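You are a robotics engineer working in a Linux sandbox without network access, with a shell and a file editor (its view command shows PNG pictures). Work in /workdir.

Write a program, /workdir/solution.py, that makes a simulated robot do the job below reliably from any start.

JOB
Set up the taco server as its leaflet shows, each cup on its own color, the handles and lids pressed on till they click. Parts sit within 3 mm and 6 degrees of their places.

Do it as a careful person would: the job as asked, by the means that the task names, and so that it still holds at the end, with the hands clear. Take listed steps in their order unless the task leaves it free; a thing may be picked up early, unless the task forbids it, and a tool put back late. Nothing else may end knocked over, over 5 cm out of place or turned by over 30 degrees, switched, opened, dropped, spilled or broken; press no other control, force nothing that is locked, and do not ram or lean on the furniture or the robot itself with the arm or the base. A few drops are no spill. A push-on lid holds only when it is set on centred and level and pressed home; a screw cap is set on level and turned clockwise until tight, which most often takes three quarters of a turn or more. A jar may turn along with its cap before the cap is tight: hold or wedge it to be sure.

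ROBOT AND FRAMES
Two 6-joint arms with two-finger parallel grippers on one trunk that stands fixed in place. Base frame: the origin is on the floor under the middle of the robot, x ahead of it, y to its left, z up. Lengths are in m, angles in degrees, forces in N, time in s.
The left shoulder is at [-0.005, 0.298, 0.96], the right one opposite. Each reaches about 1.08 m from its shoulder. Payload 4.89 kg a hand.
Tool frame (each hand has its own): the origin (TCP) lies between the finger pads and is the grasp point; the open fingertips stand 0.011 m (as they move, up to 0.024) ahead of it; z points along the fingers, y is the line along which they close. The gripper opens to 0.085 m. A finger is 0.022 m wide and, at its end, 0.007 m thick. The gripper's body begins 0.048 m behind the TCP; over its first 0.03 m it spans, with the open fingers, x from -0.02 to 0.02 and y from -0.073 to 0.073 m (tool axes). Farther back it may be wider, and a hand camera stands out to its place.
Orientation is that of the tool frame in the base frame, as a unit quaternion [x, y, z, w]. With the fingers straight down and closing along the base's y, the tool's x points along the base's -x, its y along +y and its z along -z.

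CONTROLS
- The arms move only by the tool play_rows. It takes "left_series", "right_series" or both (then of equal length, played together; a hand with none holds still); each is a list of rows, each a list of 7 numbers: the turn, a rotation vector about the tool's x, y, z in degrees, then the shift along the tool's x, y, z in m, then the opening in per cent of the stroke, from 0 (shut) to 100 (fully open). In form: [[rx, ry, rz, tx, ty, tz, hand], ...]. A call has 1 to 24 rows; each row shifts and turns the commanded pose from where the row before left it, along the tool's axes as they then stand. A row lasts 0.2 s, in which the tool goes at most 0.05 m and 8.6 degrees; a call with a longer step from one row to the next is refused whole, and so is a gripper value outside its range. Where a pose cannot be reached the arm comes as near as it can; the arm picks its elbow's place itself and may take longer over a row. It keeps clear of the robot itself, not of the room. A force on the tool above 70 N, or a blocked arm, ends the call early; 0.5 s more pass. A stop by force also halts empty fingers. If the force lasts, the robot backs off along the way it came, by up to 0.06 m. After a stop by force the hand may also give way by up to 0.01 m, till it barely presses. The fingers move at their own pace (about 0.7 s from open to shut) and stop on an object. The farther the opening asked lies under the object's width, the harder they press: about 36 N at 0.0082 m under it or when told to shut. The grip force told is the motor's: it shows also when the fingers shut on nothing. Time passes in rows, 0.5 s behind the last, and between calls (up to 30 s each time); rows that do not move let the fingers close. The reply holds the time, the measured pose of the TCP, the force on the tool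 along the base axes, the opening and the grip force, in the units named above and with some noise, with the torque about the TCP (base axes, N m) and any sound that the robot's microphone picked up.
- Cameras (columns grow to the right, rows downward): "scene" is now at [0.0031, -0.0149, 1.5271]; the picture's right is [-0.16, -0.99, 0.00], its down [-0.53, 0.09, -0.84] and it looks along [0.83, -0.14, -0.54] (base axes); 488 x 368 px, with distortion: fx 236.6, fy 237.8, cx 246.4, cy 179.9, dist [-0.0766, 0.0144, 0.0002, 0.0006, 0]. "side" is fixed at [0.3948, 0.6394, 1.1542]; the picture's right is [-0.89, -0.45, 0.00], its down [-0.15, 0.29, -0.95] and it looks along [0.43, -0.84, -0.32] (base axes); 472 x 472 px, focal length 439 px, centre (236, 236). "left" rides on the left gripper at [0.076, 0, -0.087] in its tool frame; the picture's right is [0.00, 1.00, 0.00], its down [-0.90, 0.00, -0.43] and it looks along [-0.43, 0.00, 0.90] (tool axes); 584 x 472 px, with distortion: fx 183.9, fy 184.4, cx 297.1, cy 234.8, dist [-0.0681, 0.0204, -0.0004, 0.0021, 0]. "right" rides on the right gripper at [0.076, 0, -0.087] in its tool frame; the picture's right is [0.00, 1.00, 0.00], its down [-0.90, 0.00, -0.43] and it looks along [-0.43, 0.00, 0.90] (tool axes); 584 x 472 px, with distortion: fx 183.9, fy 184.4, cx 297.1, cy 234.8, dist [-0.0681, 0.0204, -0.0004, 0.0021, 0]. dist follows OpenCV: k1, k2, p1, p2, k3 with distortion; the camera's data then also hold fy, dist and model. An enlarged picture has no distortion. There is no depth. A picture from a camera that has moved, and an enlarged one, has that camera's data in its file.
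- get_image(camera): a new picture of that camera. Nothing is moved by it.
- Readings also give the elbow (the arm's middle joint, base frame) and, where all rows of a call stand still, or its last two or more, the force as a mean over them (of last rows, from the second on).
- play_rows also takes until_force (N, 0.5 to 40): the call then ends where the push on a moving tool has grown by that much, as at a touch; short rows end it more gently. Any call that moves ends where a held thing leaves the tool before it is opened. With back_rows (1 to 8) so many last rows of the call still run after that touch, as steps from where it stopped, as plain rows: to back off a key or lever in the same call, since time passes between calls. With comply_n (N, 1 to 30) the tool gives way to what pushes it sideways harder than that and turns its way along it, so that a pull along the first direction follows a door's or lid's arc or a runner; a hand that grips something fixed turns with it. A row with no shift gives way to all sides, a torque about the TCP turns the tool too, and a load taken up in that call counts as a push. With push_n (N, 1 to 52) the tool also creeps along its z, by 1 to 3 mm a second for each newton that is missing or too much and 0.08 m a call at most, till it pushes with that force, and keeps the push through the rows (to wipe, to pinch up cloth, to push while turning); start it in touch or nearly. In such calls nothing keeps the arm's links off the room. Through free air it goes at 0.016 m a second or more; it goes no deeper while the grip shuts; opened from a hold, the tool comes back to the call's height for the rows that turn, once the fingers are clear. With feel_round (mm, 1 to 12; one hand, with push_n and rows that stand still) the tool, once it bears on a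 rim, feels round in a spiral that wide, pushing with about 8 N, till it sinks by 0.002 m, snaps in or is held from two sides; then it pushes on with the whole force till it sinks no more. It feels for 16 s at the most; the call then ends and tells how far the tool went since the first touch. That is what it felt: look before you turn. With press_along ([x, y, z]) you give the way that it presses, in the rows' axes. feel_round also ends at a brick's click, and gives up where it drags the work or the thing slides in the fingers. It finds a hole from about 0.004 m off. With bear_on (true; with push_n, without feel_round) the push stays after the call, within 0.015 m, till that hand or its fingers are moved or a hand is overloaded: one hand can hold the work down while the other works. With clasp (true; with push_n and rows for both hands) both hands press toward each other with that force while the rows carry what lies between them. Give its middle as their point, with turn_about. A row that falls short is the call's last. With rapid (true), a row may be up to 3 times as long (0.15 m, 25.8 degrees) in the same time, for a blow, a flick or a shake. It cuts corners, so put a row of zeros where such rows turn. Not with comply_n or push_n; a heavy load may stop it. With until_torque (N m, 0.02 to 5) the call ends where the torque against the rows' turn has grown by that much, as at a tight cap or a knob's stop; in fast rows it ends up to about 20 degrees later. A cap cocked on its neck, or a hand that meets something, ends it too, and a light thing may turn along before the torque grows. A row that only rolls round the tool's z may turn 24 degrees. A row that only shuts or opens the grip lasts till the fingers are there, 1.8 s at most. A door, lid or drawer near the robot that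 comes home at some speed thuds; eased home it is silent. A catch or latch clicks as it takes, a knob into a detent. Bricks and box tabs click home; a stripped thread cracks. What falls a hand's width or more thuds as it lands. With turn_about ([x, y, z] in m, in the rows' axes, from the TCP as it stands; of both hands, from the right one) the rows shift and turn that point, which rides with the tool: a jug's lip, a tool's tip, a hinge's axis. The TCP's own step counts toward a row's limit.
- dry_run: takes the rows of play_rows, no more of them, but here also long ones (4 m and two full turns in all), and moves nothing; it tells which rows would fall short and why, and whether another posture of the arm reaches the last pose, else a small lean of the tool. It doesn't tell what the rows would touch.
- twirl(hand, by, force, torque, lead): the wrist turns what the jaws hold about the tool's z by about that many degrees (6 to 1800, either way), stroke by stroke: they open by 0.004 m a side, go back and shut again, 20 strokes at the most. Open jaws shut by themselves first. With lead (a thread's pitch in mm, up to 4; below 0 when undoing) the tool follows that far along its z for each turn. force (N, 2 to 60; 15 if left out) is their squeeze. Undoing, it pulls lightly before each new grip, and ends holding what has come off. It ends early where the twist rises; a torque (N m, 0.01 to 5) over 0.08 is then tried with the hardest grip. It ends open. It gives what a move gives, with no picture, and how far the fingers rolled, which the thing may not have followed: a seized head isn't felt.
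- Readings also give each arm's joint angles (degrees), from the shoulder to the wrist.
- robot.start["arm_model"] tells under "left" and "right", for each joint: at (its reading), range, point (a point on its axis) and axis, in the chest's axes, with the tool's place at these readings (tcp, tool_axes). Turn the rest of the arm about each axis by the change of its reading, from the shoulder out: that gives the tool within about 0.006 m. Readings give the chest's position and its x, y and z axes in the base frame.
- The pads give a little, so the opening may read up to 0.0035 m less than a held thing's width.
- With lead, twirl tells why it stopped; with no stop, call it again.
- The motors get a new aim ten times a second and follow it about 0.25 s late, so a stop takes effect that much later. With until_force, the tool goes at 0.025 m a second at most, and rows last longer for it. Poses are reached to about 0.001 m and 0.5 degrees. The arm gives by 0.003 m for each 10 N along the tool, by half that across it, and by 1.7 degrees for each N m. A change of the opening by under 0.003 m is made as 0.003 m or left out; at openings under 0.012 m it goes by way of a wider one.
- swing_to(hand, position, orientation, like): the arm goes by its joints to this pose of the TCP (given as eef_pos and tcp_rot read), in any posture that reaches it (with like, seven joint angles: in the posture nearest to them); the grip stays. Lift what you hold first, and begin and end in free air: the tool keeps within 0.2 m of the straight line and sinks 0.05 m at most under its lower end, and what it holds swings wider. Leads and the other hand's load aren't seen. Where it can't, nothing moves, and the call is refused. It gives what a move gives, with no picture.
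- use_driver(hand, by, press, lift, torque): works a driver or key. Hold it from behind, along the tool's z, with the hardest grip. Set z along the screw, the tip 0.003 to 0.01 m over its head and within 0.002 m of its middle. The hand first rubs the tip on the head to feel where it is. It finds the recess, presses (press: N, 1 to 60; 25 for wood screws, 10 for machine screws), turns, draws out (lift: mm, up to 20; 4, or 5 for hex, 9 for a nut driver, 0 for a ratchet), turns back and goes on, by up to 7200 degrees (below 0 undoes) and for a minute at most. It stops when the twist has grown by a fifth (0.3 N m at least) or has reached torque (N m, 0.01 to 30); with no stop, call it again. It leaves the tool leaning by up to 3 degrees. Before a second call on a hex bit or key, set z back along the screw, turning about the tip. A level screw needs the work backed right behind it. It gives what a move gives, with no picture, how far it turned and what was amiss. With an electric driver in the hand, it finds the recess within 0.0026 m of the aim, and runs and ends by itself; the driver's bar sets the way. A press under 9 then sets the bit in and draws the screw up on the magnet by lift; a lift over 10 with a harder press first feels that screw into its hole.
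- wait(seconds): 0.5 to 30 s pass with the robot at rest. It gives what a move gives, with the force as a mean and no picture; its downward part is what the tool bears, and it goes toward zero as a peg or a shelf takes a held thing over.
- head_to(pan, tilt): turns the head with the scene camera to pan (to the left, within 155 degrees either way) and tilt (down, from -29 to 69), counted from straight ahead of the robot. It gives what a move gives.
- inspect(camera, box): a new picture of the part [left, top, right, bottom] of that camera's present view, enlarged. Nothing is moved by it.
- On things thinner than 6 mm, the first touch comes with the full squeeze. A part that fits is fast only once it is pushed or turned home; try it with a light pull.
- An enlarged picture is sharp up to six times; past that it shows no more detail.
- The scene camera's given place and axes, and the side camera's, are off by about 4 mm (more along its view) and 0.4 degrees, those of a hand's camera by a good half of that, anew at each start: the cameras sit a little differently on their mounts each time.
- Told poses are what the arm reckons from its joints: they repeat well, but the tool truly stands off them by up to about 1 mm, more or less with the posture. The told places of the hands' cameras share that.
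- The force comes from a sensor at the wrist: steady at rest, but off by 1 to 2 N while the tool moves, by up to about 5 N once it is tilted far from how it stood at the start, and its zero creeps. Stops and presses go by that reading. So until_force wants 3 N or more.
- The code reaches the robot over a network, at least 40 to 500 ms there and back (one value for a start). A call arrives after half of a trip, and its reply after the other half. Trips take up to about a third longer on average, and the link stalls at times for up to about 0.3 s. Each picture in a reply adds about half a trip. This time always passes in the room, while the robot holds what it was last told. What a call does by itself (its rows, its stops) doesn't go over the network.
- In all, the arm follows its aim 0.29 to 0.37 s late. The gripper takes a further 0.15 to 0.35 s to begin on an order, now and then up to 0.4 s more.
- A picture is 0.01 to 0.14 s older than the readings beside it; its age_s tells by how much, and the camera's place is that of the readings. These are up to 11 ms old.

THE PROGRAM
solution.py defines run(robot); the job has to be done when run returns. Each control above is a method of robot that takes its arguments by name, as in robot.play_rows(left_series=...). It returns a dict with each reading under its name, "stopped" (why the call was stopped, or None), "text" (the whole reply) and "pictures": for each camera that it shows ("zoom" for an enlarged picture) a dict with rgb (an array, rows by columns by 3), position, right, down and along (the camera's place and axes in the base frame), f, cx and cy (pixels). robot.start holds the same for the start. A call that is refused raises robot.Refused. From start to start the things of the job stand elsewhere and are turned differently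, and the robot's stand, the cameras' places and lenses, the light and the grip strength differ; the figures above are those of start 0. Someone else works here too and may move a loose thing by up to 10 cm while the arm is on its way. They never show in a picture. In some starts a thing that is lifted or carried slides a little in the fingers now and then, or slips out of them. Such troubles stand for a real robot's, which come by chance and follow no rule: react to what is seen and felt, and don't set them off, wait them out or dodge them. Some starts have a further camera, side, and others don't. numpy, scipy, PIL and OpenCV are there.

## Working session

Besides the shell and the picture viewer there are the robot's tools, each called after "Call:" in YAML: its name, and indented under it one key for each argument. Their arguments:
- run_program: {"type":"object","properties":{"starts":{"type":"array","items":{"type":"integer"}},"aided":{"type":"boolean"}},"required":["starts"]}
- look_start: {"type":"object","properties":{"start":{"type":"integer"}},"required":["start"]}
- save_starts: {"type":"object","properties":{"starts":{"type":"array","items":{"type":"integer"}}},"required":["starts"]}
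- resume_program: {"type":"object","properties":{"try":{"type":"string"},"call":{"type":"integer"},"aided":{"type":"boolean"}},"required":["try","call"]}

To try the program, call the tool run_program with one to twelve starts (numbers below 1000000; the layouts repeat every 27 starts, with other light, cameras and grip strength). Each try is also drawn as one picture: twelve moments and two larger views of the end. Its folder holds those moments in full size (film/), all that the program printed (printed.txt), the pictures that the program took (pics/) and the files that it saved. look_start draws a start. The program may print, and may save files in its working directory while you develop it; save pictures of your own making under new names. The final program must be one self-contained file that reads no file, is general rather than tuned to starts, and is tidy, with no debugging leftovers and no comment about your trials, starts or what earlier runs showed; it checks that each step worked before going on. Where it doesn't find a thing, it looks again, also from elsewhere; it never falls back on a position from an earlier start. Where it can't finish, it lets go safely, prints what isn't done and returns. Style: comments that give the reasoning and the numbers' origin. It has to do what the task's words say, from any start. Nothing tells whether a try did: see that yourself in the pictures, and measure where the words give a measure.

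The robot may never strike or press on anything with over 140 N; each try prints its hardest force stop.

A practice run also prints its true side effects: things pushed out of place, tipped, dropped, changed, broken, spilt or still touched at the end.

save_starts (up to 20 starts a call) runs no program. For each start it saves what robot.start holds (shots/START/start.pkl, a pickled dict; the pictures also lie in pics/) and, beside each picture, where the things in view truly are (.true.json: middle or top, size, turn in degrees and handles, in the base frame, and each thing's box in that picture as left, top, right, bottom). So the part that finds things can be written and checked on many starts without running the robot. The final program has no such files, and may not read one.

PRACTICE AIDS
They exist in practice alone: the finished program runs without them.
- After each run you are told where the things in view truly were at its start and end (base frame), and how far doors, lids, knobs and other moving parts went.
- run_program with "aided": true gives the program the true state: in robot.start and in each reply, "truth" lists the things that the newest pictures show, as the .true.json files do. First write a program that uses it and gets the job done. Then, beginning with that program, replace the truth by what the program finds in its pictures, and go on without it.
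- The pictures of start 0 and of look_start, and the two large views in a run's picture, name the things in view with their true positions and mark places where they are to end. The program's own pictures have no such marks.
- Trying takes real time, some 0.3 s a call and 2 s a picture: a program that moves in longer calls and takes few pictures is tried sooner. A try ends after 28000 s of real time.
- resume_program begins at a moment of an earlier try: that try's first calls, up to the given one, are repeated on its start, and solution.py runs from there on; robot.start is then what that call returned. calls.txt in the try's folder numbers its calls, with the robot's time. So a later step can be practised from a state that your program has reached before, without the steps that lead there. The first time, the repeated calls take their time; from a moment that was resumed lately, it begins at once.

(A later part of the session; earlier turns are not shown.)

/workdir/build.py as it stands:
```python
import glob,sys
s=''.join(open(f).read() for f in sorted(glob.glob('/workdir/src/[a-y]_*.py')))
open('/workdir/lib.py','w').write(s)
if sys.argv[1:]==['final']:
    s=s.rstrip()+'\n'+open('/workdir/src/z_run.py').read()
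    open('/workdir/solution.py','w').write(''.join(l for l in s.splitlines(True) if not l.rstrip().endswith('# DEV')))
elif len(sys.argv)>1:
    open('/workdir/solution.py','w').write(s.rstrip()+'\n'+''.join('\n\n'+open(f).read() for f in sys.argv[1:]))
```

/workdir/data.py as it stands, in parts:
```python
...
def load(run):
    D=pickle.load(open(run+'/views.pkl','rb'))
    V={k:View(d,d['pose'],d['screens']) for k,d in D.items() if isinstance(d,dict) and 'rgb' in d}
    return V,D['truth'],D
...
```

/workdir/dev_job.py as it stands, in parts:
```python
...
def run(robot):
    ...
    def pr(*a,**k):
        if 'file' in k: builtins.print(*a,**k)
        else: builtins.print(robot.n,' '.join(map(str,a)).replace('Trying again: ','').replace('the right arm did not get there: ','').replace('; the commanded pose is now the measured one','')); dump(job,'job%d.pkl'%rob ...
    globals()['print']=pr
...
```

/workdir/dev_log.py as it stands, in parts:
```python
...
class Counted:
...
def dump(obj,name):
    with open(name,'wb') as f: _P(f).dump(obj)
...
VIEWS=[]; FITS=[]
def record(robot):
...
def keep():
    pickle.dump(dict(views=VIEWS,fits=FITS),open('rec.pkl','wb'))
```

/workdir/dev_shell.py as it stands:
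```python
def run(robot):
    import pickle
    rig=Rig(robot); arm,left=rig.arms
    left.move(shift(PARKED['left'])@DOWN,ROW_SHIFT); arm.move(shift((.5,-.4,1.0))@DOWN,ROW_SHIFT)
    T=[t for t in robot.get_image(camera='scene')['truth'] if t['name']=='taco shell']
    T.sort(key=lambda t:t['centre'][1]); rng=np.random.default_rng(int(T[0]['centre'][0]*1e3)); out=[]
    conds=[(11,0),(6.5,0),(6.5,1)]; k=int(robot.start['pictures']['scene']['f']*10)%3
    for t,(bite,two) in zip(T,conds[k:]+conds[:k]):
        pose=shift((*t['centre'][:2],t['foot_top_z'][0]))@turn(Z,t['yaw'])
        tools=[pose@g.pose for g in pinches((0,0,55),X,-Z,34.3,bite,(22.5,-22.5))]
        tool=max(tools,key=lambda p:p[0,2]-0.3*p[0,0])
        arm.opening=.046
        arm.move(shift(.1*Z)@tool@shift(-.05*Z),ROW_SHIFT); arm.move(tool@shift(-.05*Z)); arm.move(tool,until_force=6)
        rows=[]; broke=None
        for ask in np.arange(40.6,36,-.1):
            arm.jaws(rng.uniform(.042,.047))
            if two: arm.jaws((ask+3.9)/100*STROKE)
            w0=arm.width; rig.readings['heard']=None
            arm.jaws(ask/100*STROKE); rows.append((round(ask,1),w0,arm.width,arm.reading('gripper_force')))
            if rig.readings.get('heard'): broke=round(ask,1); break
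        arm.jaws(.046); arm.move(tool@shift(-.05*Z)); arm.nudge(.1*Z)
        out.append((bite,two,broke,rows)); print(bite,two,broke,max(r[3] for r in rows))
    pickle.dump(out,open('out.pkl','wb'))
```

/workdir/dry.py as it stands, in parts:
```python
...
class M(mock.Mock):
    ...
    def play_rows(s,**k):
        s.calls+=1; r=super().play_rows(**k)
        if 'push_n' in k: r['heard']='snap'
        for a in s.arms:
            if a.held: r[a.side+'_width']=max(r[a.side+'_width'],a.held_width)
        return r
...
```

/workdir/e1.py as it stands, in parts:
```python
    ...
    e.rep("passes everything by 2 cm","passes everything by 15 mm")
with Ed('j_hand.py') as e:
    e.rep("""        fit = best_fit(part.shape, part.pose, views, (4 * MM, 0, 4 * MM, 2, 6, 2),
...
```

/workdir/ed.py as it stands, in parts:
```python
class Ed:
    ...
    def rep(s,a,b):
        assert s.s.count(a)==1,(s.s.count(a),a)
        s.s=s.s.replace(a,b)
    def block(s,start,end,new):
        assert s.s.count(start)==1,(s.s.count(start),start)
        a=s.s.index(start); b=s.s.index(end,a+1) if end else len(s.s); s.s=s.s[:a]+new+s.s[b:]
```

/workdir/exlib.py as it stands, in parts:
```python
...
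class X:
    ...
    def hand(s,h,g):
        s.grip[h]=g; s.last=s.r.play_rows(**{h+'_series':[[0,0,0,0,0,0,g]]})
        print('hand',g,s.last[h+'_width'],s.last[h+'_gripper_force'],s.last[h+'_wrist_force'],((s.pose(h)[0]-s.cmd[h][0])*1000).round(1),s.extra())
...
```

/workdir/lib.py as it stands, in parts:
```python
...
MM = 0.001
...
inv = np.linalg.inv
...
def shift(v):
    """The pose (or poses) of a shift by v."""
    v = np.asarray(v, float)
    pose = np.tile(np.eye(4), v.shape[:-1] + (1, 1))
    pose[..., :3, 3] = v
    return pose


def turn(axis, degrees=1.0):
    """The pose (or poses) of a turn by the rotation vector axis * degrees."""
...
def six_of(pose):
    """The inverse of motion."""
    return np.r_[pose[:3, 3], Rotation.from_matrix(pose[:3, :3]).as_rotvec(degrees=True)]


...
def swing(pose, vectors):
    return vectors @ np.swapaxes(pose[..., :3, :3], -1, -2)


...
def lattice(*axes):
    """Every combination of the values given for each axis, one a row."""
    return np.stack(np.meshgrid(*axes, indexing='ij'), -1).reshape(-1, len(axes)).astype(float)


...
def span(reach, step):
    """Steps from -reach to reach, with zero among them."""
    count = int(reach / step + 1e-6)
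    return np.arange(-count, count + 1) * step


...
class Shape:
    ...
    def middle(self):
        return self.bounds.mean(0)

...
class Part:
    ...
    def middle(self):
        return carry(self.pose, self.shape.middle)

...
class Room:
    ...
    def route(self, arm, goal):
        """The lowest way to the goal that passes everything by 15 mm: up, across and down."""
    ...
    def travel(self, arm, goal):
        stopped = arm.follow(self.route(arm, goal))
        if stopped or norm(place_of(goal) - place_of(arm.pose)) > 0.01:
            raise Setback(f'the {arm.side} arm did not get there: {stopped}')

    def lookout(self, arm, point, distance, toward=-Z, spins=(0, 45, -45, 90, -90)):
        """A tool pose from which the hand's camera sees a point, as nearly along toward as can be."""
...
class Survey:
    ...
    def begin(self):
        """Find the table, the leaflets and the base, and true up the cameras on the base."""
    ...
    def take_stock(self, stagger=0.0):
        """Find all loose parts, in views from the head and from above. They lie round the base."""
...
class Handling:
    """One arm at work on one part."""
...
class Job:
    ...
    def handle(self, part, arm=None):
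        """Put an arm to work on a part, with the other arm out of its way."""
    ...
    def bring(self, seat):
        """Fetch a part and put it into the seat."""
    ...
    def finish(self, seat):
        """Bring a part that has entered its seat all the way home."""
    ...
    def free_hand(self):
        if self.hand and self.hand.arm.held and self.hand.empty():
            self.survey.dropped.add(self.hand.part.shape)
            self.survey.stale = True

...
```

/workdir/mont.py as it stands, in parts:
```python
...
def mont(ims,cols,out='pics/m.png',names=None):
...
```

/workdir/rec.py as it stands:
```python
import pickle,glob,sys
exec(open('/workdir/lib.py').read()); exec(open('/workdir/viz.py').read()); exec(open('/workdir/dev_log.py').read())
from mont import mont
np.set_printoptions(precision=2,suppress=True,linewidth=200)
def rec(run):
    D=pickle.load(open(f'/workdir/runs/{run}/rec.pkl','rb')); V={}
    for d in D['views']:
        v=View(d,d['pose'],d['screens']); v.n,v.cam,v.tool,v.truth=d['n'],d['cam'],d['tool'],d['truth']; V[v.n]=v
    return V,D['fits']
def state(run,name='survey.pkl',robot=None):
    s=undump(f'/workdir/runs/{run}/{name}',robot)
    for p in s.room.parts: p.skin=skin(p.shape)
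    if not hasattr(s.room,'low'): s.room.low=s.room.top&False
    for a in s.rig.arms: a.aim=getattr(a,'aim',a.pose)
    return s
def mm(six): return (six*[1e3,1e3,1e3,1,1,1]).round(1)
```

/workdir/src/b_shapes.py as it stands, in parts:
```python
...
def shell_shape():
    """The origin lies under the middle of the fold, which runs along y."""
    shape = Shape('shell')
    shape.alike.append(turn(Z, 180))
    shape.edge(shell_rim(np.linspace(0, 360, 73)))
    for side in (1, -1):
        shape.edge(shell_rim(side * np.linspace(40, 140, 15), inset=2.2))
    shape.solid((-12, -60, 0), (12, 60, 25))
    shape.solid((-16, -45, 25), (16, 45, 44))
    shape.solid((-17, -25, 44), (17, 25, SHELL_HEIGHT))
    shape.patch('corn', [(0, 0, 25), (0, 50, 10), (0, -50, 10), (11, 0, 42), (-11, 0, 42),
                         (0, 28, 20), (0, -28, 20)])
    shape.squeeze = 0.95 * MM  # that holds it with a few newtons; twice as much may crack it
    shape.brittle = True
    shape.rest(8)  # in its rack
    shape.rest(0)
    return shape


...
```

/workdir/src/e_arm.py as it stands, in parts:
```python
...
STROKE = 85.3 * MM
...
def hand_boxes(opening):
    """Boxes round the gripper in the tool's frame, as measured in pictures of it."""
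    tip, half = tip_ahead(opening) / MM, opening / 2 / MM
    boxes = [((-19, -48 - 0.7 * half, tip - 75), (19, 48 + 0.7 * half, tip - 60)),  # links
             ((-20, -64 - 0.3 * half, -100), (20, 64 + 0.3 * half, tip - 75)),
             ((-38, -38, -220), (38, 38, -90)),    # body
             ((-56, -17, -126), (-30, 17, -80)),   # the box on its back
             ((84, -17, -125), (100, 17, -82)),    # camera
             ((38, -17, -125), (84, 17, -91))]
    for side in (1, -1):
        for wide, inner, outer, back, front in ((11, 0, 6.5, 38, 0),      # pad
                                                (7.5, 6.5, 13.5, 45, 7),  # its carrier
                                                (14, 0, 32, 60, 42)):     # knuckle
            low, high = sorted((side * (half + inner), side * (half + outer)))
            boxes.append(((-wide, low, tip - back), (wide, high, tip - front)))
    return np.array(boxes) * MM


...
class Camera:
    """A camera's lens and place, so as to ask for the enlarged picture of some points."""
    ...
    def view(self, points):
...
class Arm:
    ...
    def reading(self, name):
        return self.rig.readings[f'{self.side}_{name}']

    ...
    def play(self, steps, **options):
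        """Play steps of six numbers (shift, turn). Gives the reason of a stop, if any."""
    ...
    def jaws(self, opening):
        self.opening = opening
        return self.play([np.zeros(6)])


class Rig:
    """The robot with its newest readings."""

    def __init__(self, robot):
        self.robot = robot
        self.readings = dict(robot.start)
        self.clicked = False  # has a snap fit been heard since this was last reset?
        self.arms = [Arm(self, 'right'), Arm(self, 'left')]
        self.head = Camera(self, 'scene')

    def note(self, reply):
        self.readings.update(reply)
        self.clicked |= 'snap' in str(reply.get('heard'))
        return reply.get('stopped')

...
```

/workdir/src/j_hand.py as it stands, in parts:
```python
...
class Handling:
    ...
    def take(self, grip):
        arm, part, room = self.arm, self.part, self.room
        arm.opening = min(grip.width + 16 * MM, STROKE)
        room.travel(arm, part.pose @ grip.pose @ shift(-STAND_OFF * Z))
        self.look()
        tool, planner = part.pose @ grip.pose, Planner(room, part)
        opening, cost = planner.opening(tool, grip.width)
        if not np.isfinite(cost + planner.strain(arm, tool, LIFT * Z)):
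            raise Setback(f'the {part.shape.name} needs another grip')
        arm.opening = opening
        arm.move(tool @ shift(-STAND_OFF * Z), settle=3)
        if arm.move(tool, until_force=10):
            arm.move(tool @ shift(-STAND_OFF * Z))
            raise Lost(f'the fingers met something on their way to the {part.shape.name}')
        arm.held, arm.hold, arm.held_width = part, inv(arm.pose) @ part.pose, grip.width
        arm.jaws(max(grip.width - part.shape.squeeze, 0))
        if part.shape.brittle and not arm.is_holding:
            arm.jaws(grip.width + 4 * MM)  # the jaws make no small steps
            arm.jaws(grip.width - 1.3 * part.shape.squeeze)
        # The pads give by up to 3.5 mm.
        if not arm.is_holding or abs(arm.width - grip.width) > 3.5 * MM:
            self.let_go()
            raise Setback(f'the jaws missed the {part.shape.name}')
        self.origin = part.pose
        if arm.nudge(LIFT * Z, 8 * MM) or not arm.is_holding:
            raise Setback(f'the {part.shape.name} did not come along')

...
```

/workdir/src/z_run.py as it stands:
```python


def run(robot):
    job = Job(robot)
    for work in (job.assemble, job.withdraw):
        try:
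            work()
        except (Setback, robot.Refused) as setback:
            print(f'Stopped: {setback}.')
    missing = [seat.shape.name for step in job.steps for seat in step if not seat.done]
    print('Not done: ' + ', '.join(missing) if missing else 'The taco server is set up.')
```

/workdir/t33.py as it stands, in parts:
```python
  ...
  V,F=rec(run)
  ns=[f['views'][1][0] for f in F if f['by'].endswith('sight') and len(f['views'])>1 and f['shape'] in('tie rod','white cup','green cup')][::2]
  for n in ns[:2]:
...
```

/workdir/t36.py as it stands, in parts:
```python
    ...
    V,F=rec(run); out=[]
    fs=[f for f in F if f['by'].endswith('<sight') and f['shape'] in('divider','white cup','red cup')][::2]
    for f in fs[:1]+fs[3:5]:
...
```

View /workdir/shots/11/pics/000_scene.png

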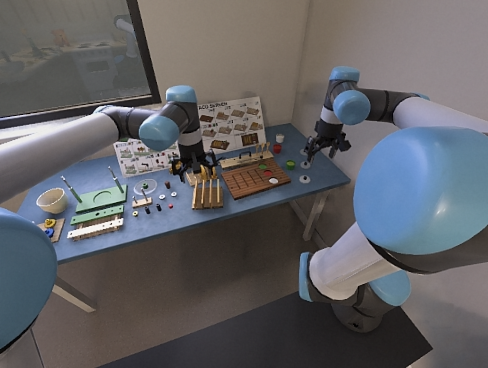

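```bash
cd /workdir && cat ed.py viz.py show.py && python3 - <<'E'
from ed import Ed
with Ed('b_shapes.py') as e:
    e.rep("""    shape.squeeze = 0.95 * MM  # that holds it with a few newtons; twice as much may crack it
""","")
with Ed('e_arm.py') as e:
    e.rep("""        self.opening = opening
        return self.play([np.zeros(6)])
""","""        self.opening = opening
        return self.play([np.zeros(6)])

    def pinch_lightly(self, width, doubt):
        \"\"\"Close on a brittle thing a little farther each time, till it is held with about 2 N.

        That takes 0.3 to 0.8 mm of squeeze, and half a millimetre more may crack it.
        \"\"\"
        opening, was_firm = width + doubt, False
        while opening > width - 1 * MM - doubt:
            self.jaws(opening + 3.5 * MM)  # the jaws make no smaller steps
            self.jaws(opening)
            firm = self.reading('gripper_force') > 1.8
            if firm and was_firm:  # the first firm touch may only have turned it square
                return
            opening, was_firm = opening - 0.17 * MM * (not firm), firm or was_firm
""")
with Ed('j_hand.py') as e:
    e.rep("""        arm.jaws(max(grip.width - part.shape.squeeze, 0))
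        if part.shape.brittle and not arm.is_holding:
            arm.jaws(grip.width + 4 * MM)  # the jaws make no small steps
            arm.jaws(grip.width - 1.3 * part.shape.squeeze)
""","""        if part.shape.brittle:
            arm.pinch_lightly(grip.width, 0.3 * MM)
        else:
            arm.jaws(max(grip.width - part.shape.squeeze, 0))
""")
E
```

```text
class Ed:
    def __init__(s,p): import os; s.p=p if os.path.exists(p) else '/workdir/src/'+p; s.s=open(s.p).read()
    def __enter__(s): return s
    def __exit__(s,t,*a):
        if t is None: open(s.p,'w').write(s.s)
    def rep(s,a,b):
        assert s.s.count(a)==1,(s.s.count(a),a)
        s.s=s.s.replace(a,b)
    def block(s,start,end,new):
        assert s.s.count(start)==1,(s.s.count(start),start)
        a=s.s.index(start); b=s.s.index(end,a+1) if end else len(s.s); s.s=s.s[:a]+new+s.s[b:]
def overlay(view,fits,k=1):
    im=cv2.resize(view.rgb.astype(np.uint8),None,fx=k,fy=k,interpolation=cv2.INTER_CUBIC)
    for fit in fits:
        for tr,h in zip(fit.traces,fit.hits):
            if tr.view is view:
                for p,q in zip((view.pixels(carry(fit.pose,tr.points))+0.5)*k-0.5,h):
                    cv2.circle(im,(int(p[0]*16),int(p[1]*16)),16,(0,255,0) if q>0.5 else (255,0,255),-1,cv2.LINE_AA,4)
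    return im
def room_map(room,k=2):
    im=np.zeros(room.top.shape+(3,),np.uint8); im[room.top]=60; im[room.bare]=(0,0,160)
    def put(p,c):
        i=np.rint((p[:,0]-room.GRID_X[0])/CELL).astype(int).clip(0,im.shape[0]-1); j=np.rint((p[:,1]-room.GRID_Y[0])/CELL).astype(int).clip(0,im.shape[1]-1); im[i,j]=c
    c=room.clutter[np.argsort(room.clutter[:,2])]; h=(c[:,2]-room.height)/.08; put(c,np.c_[h*0+1,h.clip(0,1),(h-1).clip(0,1)]*255)
    for p in room.parts: put(p.cloud(),(0,255,0))
    return cv2.resize(np.ascontiguousarray(im[60:260,80:440][::-1,::-1]),None,fx=k,fy=k,interpolation=cv2.INTER_NEAREST)
def crops(shape,pose,views,n=5,size=300):
    c=carry(pose,shape.middle); out=[]
    near=[v for v in views if v.contains(v.pixels(c))]
    for v in near[-n:]:
        tr=Trace(shape,pose,v,2*MM); h=tr.pull(np.zeros(len(tr.points)),.6*MM)[2]
        k=size/(2.8*shape.radius*tr.scale); p=v.pixels(c)
        M=np.array([[k,0,size/2-k*p[0]],[0,k,size/2-k*p[1]]])
        im=cv2.warpAffine(v.rgb.astype(np.uint8),M,(size,size),flags=cv2.INTER_CUBIC)
        for q,a in zip(tr.pixels@M[:,:2].T+M[:,2],h): cv2.circle(im,(int(q[0]*16),int(q[1]*16)),14,(0,255,0) if a>.5 else (255,0,255),-1,cv2.LINE_AA,4)
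        cv2.putText(im,'%.2f c%.2f'%(h.mean() if len(h) else 0,colour_match(shape,pose[None],[v])[0]),(3,size-5),0,.45,(255,255,0))
        out.append(im)
    return out+[np.zeros((size,size,3),np.uint8)]*(n-len(out))
# show.py RUN n1 n2 ... : views with the last fit of each shape drawn in
from rec import *
V,F=rec(sys.argv[1]); ims=[]; ns=[int(a) for a in sys.argv[3:]]
for n in ns:
    v=V[n]; best={}
    for f in F:
        for m,pose in f['views']:
            if m==n and (f['shape'] not in best or f['score']>best[f['shape']][0]['score']+.04): best[f['shape']]=(f,pose)
    im=np.ascontiguousarray(v.rgb.astype(np.uint8))
    for f,pose in best.values():
        v.pose=pose; tr=Trace(SHAPES[f['shape']],f['pose'],v,2*MM,f['screens']); h=tr.pull(np.zeros(len(tr.points)),.6*MM)[2]
        for q,a in zip(tr.pixels,h): cv2.circle(im,(int(q[0]*16),int(q[1]*16)),18,(0,255,0) if a>.5 else (255,0,255),-1,cv2.LINE_AA,4)
    ims.append(im)
mont(ims,int(sys.argv[2]),names=ns)
```

```bash
cd /workdir && python3 - <<'E'
from ed import Ed
with Ed('e_arm.py') as e:
    e.block("        opening, was_firm = width + doubt, False","\n\nclass Rig","""        opening, firm = width + doubt, 0
        # The first firm touch may only have turned the thing square.
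        while firm < 2 and opening > width - 1.2 * MM - doubt:
            self.jaws(opening + 3.5 * MM)  # the jaws make no smaller steps
            self.jaws(opening)
            firm += self.reading('gripper_force') > 1.8
            opening -= 0.085 * MM if firm else 0.17 * MM
""")
E
cat > dev_drop.py <<'E'
import traceback
NAMES={'divider':'rack divider','tie rod':'tie rod','handle':'carrying handle','white cup':'sour cream cup','red cup':'salsa cup','green cup':'guacamole cup','lid':'lid','spoon':'dip spoon','shell':'taco shell'}
class Dropped(Exception): pass
def run(robot):
    robot=Counted(robot); record(robot)
    seed=int(robot.start['pictures']['scene']['f']*1000); rng=np.random.default_rng(seed)
    job=Job(robot); room=job.room; sv=job.survey; DROPS=[]
    sv.begin(); sv.take_stock(); del VIEWS[:]
    base_y=room.base.middle[1]
    plan=PLANS[min(PLANS,key=lambda y:abs(y-base_y))]
    ins=Handling.insert; view0=Camera.view
    def drop(hand,seat,goal):
        arm=hand.arm; base=room.base
        tool=shift(swing(base.pose,seat.outward)*(seat.depth-seat.short+.012))@goal@inv(arm.hold)
        path=room.route(arm,tool); k=int(rng.integers(1,min(len(path),22)))
        P=[arm.aim,*path[:k+2]]; rows=[]
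        for i,(a,b) in enumerate(zip(P,P[1:])):
            s=six_of(inv(a)@b); rows.append([*map(float,s[3:]),*map(float,s[:3]),float(100*(arm.opening if i<k else arm.width+.008)/STROKE)])
        job.rig.note(robot.play_rows(**{arm.side+'_series':rows})); arm.aim=arm.pose; arm.opening=arm.width
        hand.part.pose=P[k+1]@arm.hold; arm.held=None; raise Dropped
    seats=[s for st in job.steps for s in st]
    for seat,what in zip(seats,plan):
        print('==',seat.shape.name,robot.n,file=robot.log); n0=len(VIEWS)
        try:
            if what=='-': continue
            Handling.insert=drop if what=='d' else ins
            job.bring(seat); job.finish(seat); del VIEWS[n0:]
        except Dropped:
            del VIEWS[n0:]
            part=job.hand.part; room.parts.remove(part); arm=job.handle(part).arm
            p=np.r_[part.middle[:2],room.height+.02]
            room.clutter=np.vstack([room.clutter,np.c_[p+lattice(span(.02,.01),span(.02,.01),[-.01]),np.zeros(25)]])
            for lean in ((0,0),(30,0),(0,30),(-30,0),(0,-30)):
                try:
                    room.travel(arm,room.lookout(arm,p,.25,swing(turn(np.r_[lean,0]),-Z)))
                    arm.camera.view(p+lattice((-.14,.14),(-.14,.14),[0]))
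                except Setback as e: print('look',e)
            job.rig.head.view(p+lattice((-.14,.14),(-.14,.14),[0,.04]))
            DROPS.append(dict(shape=part.shape.name,pose=part.pose,views=[v['n'] for v in VIEWS[n0:]],n=robot.n)); dump(job,'job%d.pkl'%robot.n)
        except Setback as e:
            print(robot.n,str(e)[:60]); del VIEWS[n0:]
            try: job.free_hand()
            except Setback: pass
            if job.hand and job.hand.part in room.parts and not job.hand.part.seated: room.parts.remove(job.hand.part)
        except Exception: print(traceback.format_exc()[-500:])
    del FITS[:]; keep(); pickle.dump(DROPS,open('drops.pkl','wb'))
PLANS={-.266:'dddddddddd'+'d'*9, -.378:'ididddd'+'iii'+'ddd'*3, -.322:'iiiiddd'+'idd'+'ddd'*3, -.339:'iiiiidd'+'iii'+'iii'+'ddd'*2, -.368:'iiddd'+'ii'+'iid'+'idd'+'ddd'*2}
E
python3 build.py dev_log.py dev_drop.py
```

```text
(no output)
```

Call:
run_program:
  starts: [112,39,44,37,38]
  aided: true

```text
start 112: the program ran to its end; ended at 775 s after 403 calls; force stops 0; side effects: none; picture: runs/025_start112/film.png
truly, at the start (base frame, m): taco server base middle [0.733, -0.266, 0.75], turned -87.0 degrees; rack divider middle [0.706, 0.072, 0.77], turned -75.0 degrees; rack divider middle [0.715, 0.037, 0.77], turned -75.0 degrees; rack divider middle [0.725, 0.002, 0.77], turned -75.0 degrees; rack divider middle [0.734, -0.033, 0.77], turned -75.0 degrees; taco shell middle [0.911, 0.072, 0.775], turned -92.0 degrees; taco shell middle [0.909, 0.018, 0.775], turned -92.0 degrees; taco shell middle [0.906, -0.036, 0.775], turned -92.0 degrees; tie rod middle [0.891, -0.296, 0.766], turned 179.0 degrees; guacamole cup middle [0.725, -0.568, 0.759], turned 124.0 degrees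; dip spoon middle [0.93, -0.357, 0.79], turned -91.0 degrees; salsa cup middle [0.93, -0.527, 0.759], turned -121.0 degrees; dip spoon middle [0.929, -0.392, 0.79], turned -91.0 degrees; sour cream cup middle [0.821, -0.486, 0.759], turned 11.0 degrees; dip spoon middle [0.929, -0.427, 0.79], turned -91.0 degrees; carrying handle middle [0.933, -0.182, 0.771], turned -1.0 degrees
truly, at the end (base frame, m): taco server base middle [0.734, -0.266, 0.75], turned -87.0 degrees; rack divider middle [0.707, 0.072, 0.77], turned -75.0 degrees; rack divider middle [0.728, -0.14, 0.763], turned -177.0 degrees; rack divider middle [0.731, -0.198, 0.776], turned -87.0 degrees; rack divider middle [0.736, -0.077, 0.754], turned -87.0 degrees; taco shell middle [0.898, 0.047, 0.788], turned -92.0 degrees; taco shell middle [0.909, 0.017, 0.776], turned -92.0 degrees; taco shell middle [0.73, -0.223, 0.787], turned -87.0 degrees; tie rod middle [0.785, -0.38, 0.763], turned 1.0 degrees; guacamole cup middle [0.739, -0.353, 0.781], turned 0.0 degrees; dip spoon middle [0.675, -0.389, 0.791], turned -88.0 degrees; salsa cup middle [0.903, -0.524, 0.759], turned -117.0 degrees; dip spoon middle [0.803, -0.382, 0.791], turned -84.0 degrees; sour cream cup middle [0.673, -0.345, 0.77], turned 7.0 degrees; dip spoon middle [0.739, -0.386, 0.791], turned -89.0 degrees; carrying handle middle [0.808, -0.11, 0.76], turned 34.0 degrees
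261 the jaws missed the lid
370 the shell needs another grip

start 39: the program ran to its end; ended at 739 s after 419 calls; force stops 0; side effects: none; picture: runs/025_start39/film.png
truly, at the start (base frame, m): taco server base middle [0.729, -0.378, 0.75], turned -88.0 degrees; rack divider middle [0.702, -0.035, 0.77], turned -82.0 degrees; rack divider middle [0.707, -0.07, 0.77], turned -82.0 degrees; rack divider middle [0.713, -0.106, 0.77], turned -82.0 degrees; rack divider middle [0.718, -0.141, 0.77], turned -82.0 degrees; taco shell middle [0.896, -0.034, 0.775], turned -91.0 degrees; taco shell middle [0.895, -0.088, 0.775], turned -91.0 degrees; taco shell middle [0.893, -0.142, 0.775], turned -91.0 degrees; tie rod middle [0.923, -0.397, 0.766], turned 175.0 degrees; guacamole cup middle [0.793, -0.638, 0.759], turned 26.0 degrees; dip spoon middle [0.957, -0.461, 0.79], turned -95.0 degrees; salsa cup middle [0.905, -0.616, 0.759], turned -39.0 degrees; dip spoon middle [0.954, -0.496, 0.79], turned -95.0 degrees; sour cream cup middle [0.808, -0.79, 0.759], turned -69.0 degrees; dip spoon middle [0.951, -0.531, 0.79], turned -95.0 degrees; carrying handle middle [0.973, -0.287, 0.771], turned -5.0 degrees
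truly, at the end (base frame, m): taco server base middle [0.729, -0.378, 0.75], turned -88.0 degrees; rack divider middle [0.707, -0.104, 0.78], turned -82.0 degrees; rack divider middle [0.729, -0.398, 0.776], turned -88.0 degrees; rack divider middle [0.713, -0.109, 0.77], turned -82.0 degrees; rack divider middle [0.725, -0.267, 0.763], turned -68.0 degrees; taco shell middle [0.725, -0.323, 0.772], turned -87.0 degrees; taco shell middle [0.85, -0.204, 0.763], turned -109.0 degrees; taco shell middle [0.786, -0.288, 0.786], turned -90.0 degrees; tie rod middle [0.856, -0.441, 0.746], turned 175.0 degrees; guacamole cup middle [0.79, -0.6, 0.759], turned 30.0 degrees; dip spoon middle [0.954, -0.46, 0.79], turned -80.0 degrees; salsa cup middle [0.732, -0.454, 0.77], turned -33.0 degrees; dip spoon middle [0.732, -0.496, 0.776], turned 62.0 degrees; sour cream cup middle [0.668, -0.456, 0.77], turned -34.0 degrees; dip spoon middle [0.951, -0.531, 0.79], turned -94.0 degrees; carrying handle middle [0.728, -0.557, 0.755], turned 95.0 degrees
88 the jaws missed the divider
201 the right arm did not get there: stopped in row 4 (right han

start 44: the program ran to its end; ended at 791 s after 409 calls; force stops 0; side effects: none; picture: runs/025_start44/film.png
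truly, at the start (base frame, m): taco server base middle [0.728, -0.322, 0.75], turned -95.0 degrees; rack divider middle [0.716, 0.01, 0.77], turned -94.0 degrees; rack divider middle [0.714, -0.026, 0.77], turned -94.0 degrees; rack divider middle [0.711, -0.062, 0.77], turned -94.0 degrees; rack divider middle [0.709, -0.098, 0.77], turned -94.0 degrees; taco shell middle [0.873, 0.011, 0.775], turned -89.0 degrees; taco shell middle [0.874, -0.043, 0.775], turned -89.0 degrees; taco shell middle [0.874, -0.097, 0.775], turned -89.0 degrees; tie rod middle [0.908, -0.34, 0.766], turned -180.0 degrees; guacamole cup middle [0.866, -0.634, 0.759], turned 88.0 degrees; dip spoon middle [0.948, -0.4, 0.79], turned -90.0 degrees; salsa cup middle [0.671, -0.591, 0.759], turned -16.0 degrees; dip spoon middle [0.948, -0.435, 0.79], turned -90.0 degrees; sour cream cup middle [0.981, -0.545, 0.759], turned -136.0 degrees; dip spoon middle [0.948, -0.47, 0.79], turned -90.0 degrees; carrying handle middle [1.006, -0.114, 0.747], turned -164.0 degrees
truly, at the end (base frame, m): taco server base middle [0.728, -0.322, 0.75], turned -95.0 degrees; rack divider middle [0.727, -0.342, 0.776], turned -94.0 degrees; rack divider middle [0.73, -0.298, 0.776], turned -94.0 degrees; rack divider middle [0.733, -0.254, 0.776], turned -95.0 degrees; rack divider middle [0.736, -0.21, 0.776], turned -95.0 degrees; taco shell middle [0.735, -0.233, 0.787], turned -94.0 degrees; taco shell middle [0.874, -0.043, 0.775], turned -90.0 degrees; taco shell middle [0.723, -0.32, 0.787], turned -94.0 degrees; tie rod middle [0.85, -0.384, 0.746], turned 174.0 degrees; guacamole cup middle [0.841, -0.499, 0.759], turned 119.0 degrees; dip spoon middle [0.782, -0.435, 0.799], turned -103.0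 degrees; salsa cup middle [0.722, -0.397, 0.77], turned 9.0 degrees; dip spoon middle [0.733, -0.425, 0.764], turned 93.0 degrees; sour cream cup middle [0.898, -0.555, 0.759], turned -136.0 degrees; dip spoon middle [0.711, -0.444, 0.764], turned -103.0 degrees; carrying handle middle [0.937, -0.11, 0.763], turned 115.0 degrees
69 the right arm did not get there: stopped in row 15 (right ha
175 the white cup is not where it was
252 the fingers met something on their way to the lid

start 37: the program ran to its end; ended at 1029 s after 442 calls; force stops 0; side effects: none; picture: runs/025_start37/film.png
truly, at the start (base frame, m): taco server base middle [0.741, -0.339, 0.75], turned -94.0 degrees; rack divider middle [0.7, 0.038, 0.77], turned -84.0 degrees; rack divider middle [0.703, 0.002, 0.77], turned -84.0 degrees; rack divider middle [0.707, -0.034, 0.77], turned -84.0 degrees; rack divider middle [0.711, -0.07, 0.77], turned -84.0 degrees; taco shell middle [0.896, -0.003, 0.775], turned -76.0 degrees; taco shell middle [0.91, -0.055, 0.775], turned -76.0 degrees; taco shell middle [0.923, -0.107, 0.775], turned -76.0 degrees; tie rod middle [0.912, -0.332, 0.766], turned 175.0 degrees; guacamole cup middle [0.635, -0.581, 0.759], turned 63.0 degrees; dip spoon middle [0.947, -0.396, 0.79], turned -95.0 degrees; salsa cup middle [0.744, -0.57, 0.759], turned -35.0 degrees; dip spoon middle [0.944, -0.43, 0.79], turned -95.0 degrees; sour cream cup middle [0.715, -0.746, 0.759], turned -90.0 degrees; dip spoon middle [0.941, -0.465, 0.79], turned -95.0 degrees; carrying handle middle [0.961, -0.221, 0.771], turned -5.0 degrees
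truly, at the end (base frame, m): taco server base middle [0.74, -0.338, 0.75], turned -94.0 degrees; rack divider middle [0.738, -0.358, 0.776], turned -94.0 degrees; rack divider middle [0.742, -0.314, 0.776], turned -94.0 degrees; rack divider middle [0.745, -0.272, 0.776], turned -94.0 degrees; rack divider middle [0.748, -0.228, 0.776], turned -94.0 degrees; taco shell middle [0.802, -0.139, 0.752], turned -102.0 degrees; taco shell middle [0.786, -0.256, 0.807], turned -90.0 degrees; taco shell middle [0.925, -0.104, 0.774], turned -76.0 degrees; tie rod middle [0.812, -0.301, 0.785], turned 177.0 degrees; guacamole cup middle [0.799, -0.418, 0.77], turned 125.0 degrees; dip spoon middle [0.947, -0.396, 0.79], turned -95.0 degrees; salsa cup middle [0.735, -0.414, 0.77], turned -9.0 degrees; dip spoon middle [0.822, -0.476, 0.764], turned 73.0 degrees; sour cream cup middle [0.671, -0.409, 0.77], turned -63.0 degrees; dip spoon middle [0.797, -0.449, 0.806], turned -78.0 degrees; carrying handle middle [0.75, -0.207, 0.776], turned -94.0 degrees
442 the shell is not where it was

start 38: the program ran to its end; ended at 900 s after 439 calls; force stops 0; side effects: none; picture: runs/025_start38/film.png
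truly, at the start (base frame, m): taco server base middle [0.763, -0.368, 0.75], turned -86.0 degrees; rack divider middle [0.723, -0.043, 0.77], turned -104.0 degrees; rack divider middle [0.715, -0.077, 0.77], turned -104.0 degrees; rack divider middle [0.706, -0.112, 0.77], turned -104.0 degrees; rack divider middle [0.697, -0.147, 0.77], turned -104.0 degrees; taco shell middle [0.973, 0.008, 0.767], turned -175.0 degrees; taco shell middle [0.881, -0.096, 0.775], turned -82.0 degrees; taco shell middle [0.889, -0.149, 0.775], turned -82.0 degrees; tie rod middle [0.908, -0.39, 0.766], turned -180.0 degrees; guacamole cup middle [0.786, -0.593, 0.759], turned -88.0 degrees; dip spoon middle [0.948, -0.45, 0.79], turned -90.0 degrees; salsa cup middle [0.96, -0.594, 0.759], turned -7.0 degrees; dip spoon middle [0.948, -0.485, 0.79], turned -90.0 degrees; sour cream cup middle [1.068, -0.669, 0.759], turned 134.0 degrees; dip spoon middle [0.948, -0.52, 0.79], turned -90.0 degrees; carrying handle middle [0.976, -0.233, 0.747], turned 30.0 degrees
truly, at the end (base frame, m): taco server base middle [0.763, -0.368, 0.75], turned -86.0 degrees; rack divider middle [0.761, -0.344, 0.776], turned -86.0 degrees; rack divider middle [0.742, -0.241, 0.763], turned -150.0 degrees; rack divider middle [0.795, -0.222, 0.769], turned 79.0 degrees; rack divider middle [0.764, -0.388, 0.776], turned -86.0 degrees; taco shell middle [0.973, 0.008, 0.767], turned -175.0 degrees; taco shell middle [0.793, -0.269, 0.78], turned -89.0 degrees; taco shell middle [0.767, -0.305, 0.783], turned -86.0 degrees; tie rod middle [0.861, -0.462, 0.763], turned 3.0 degrees; guacamole cup middle [0.833, -0.439, 0.776], turned -63.0 degrees; dip spoon middle [0.835, -0.484, 0.791], turned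 -95.0 degrees; salsa cup middle [0.768, -0.444, 0.77], turned 18.0 degrees; dip spoon middle [0.766, -0.503, 0.794], turned -52.0 degrees; sour cream cup middle [1.022, -0.707, 0.759], turned 133.0 degrees; dip spoon middle [0.784, -0.49, 0.764], turned 73.0 degrees; carrying handle middle [0.773, -0.516, 0.774], turned -86.0 degrees
178 the handle does not go into its place
216 the white cup is not where it was
264 the lid is not in its place
366 the fingers met something on their way to the shell
```

```bash
cd /workdir; cat mont.py; cat > t40.py <<'E'
from rec import *
ims=[];names=[]
for run in sys.argv[1:]:
    D=pickle.load(open(f'runs/{run}/rec.pkl','rb')); V={d['n']:d for d in D['views']}
    for i,d in enumerate(pickle.load(open(f'runs/{run}/drops.pkl','rb'))):
        im=V[d['views'][0]]['rgb']; h,w=im.shape[:2]
        ims.append(cv2.resize(im[h//2-170:h//2+170,w//2-170:w//2+170],(220,220),interpolation=cv2.INTER_AREA)); names.append(f"{run[9:]}.{i} {d['shape']}")
mont(ims,7,names=names)
E
python3 t40.py 025_start112 025_start39
```

```text
import sys,pickle,numpy as np,cv2
from PIL import Image
def mont(ims,cols,out='pics/m.png',names=None):
    H=max(i.shape[0] for i in ims);W=max(i.shape[1] for i in ims)
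    rows=-(-len(ims)//cols); M=np.zeros((rows*H,cols*W,3),np.uint8)
    for k,i in enumerate(ims):
        if i.ndim==2: i=np.dstack([i]*3)
        i=np.ascontiguousarray(i.astype(np.uint8)).copy()
        if names: cv2.putText(i,str(names[k]),(4,14),0,0.5,(255,255,0),1)
        M[k//cols*H:k//cols*H+i.shape[0],k%cols*W:k%cols*W+i.shape[1]]=i
    Image.fromarray(M).save(out)
if __name__=='__main__':
    P=pickle.load(open(sys.argv[1]+'/pics.pkl','rb'))
    n=sys.argv[3:] or list(P)
    mont([P[k]['rgb'] for k in n],int(sys.argv[2]),names=n)
```

View /workdir/pics/m.png

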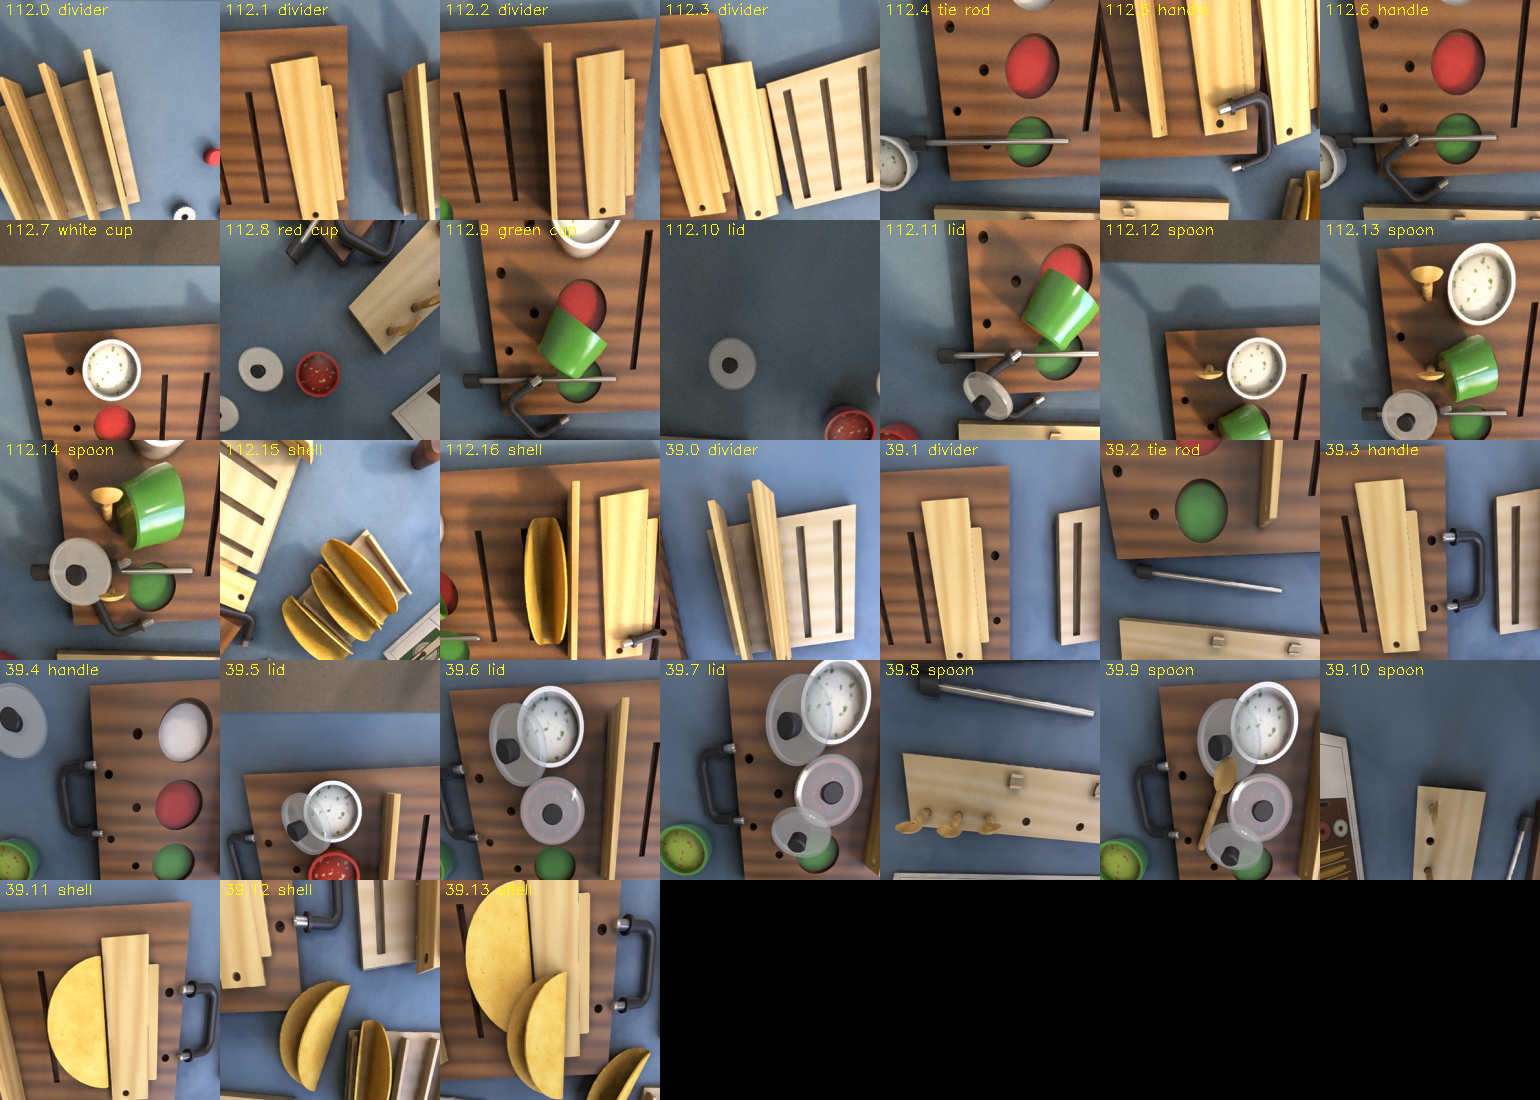

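```bash
cd /workdir && python3 t40.py 025_start44 025_start37 025_start38
```

```text
(no output)
```

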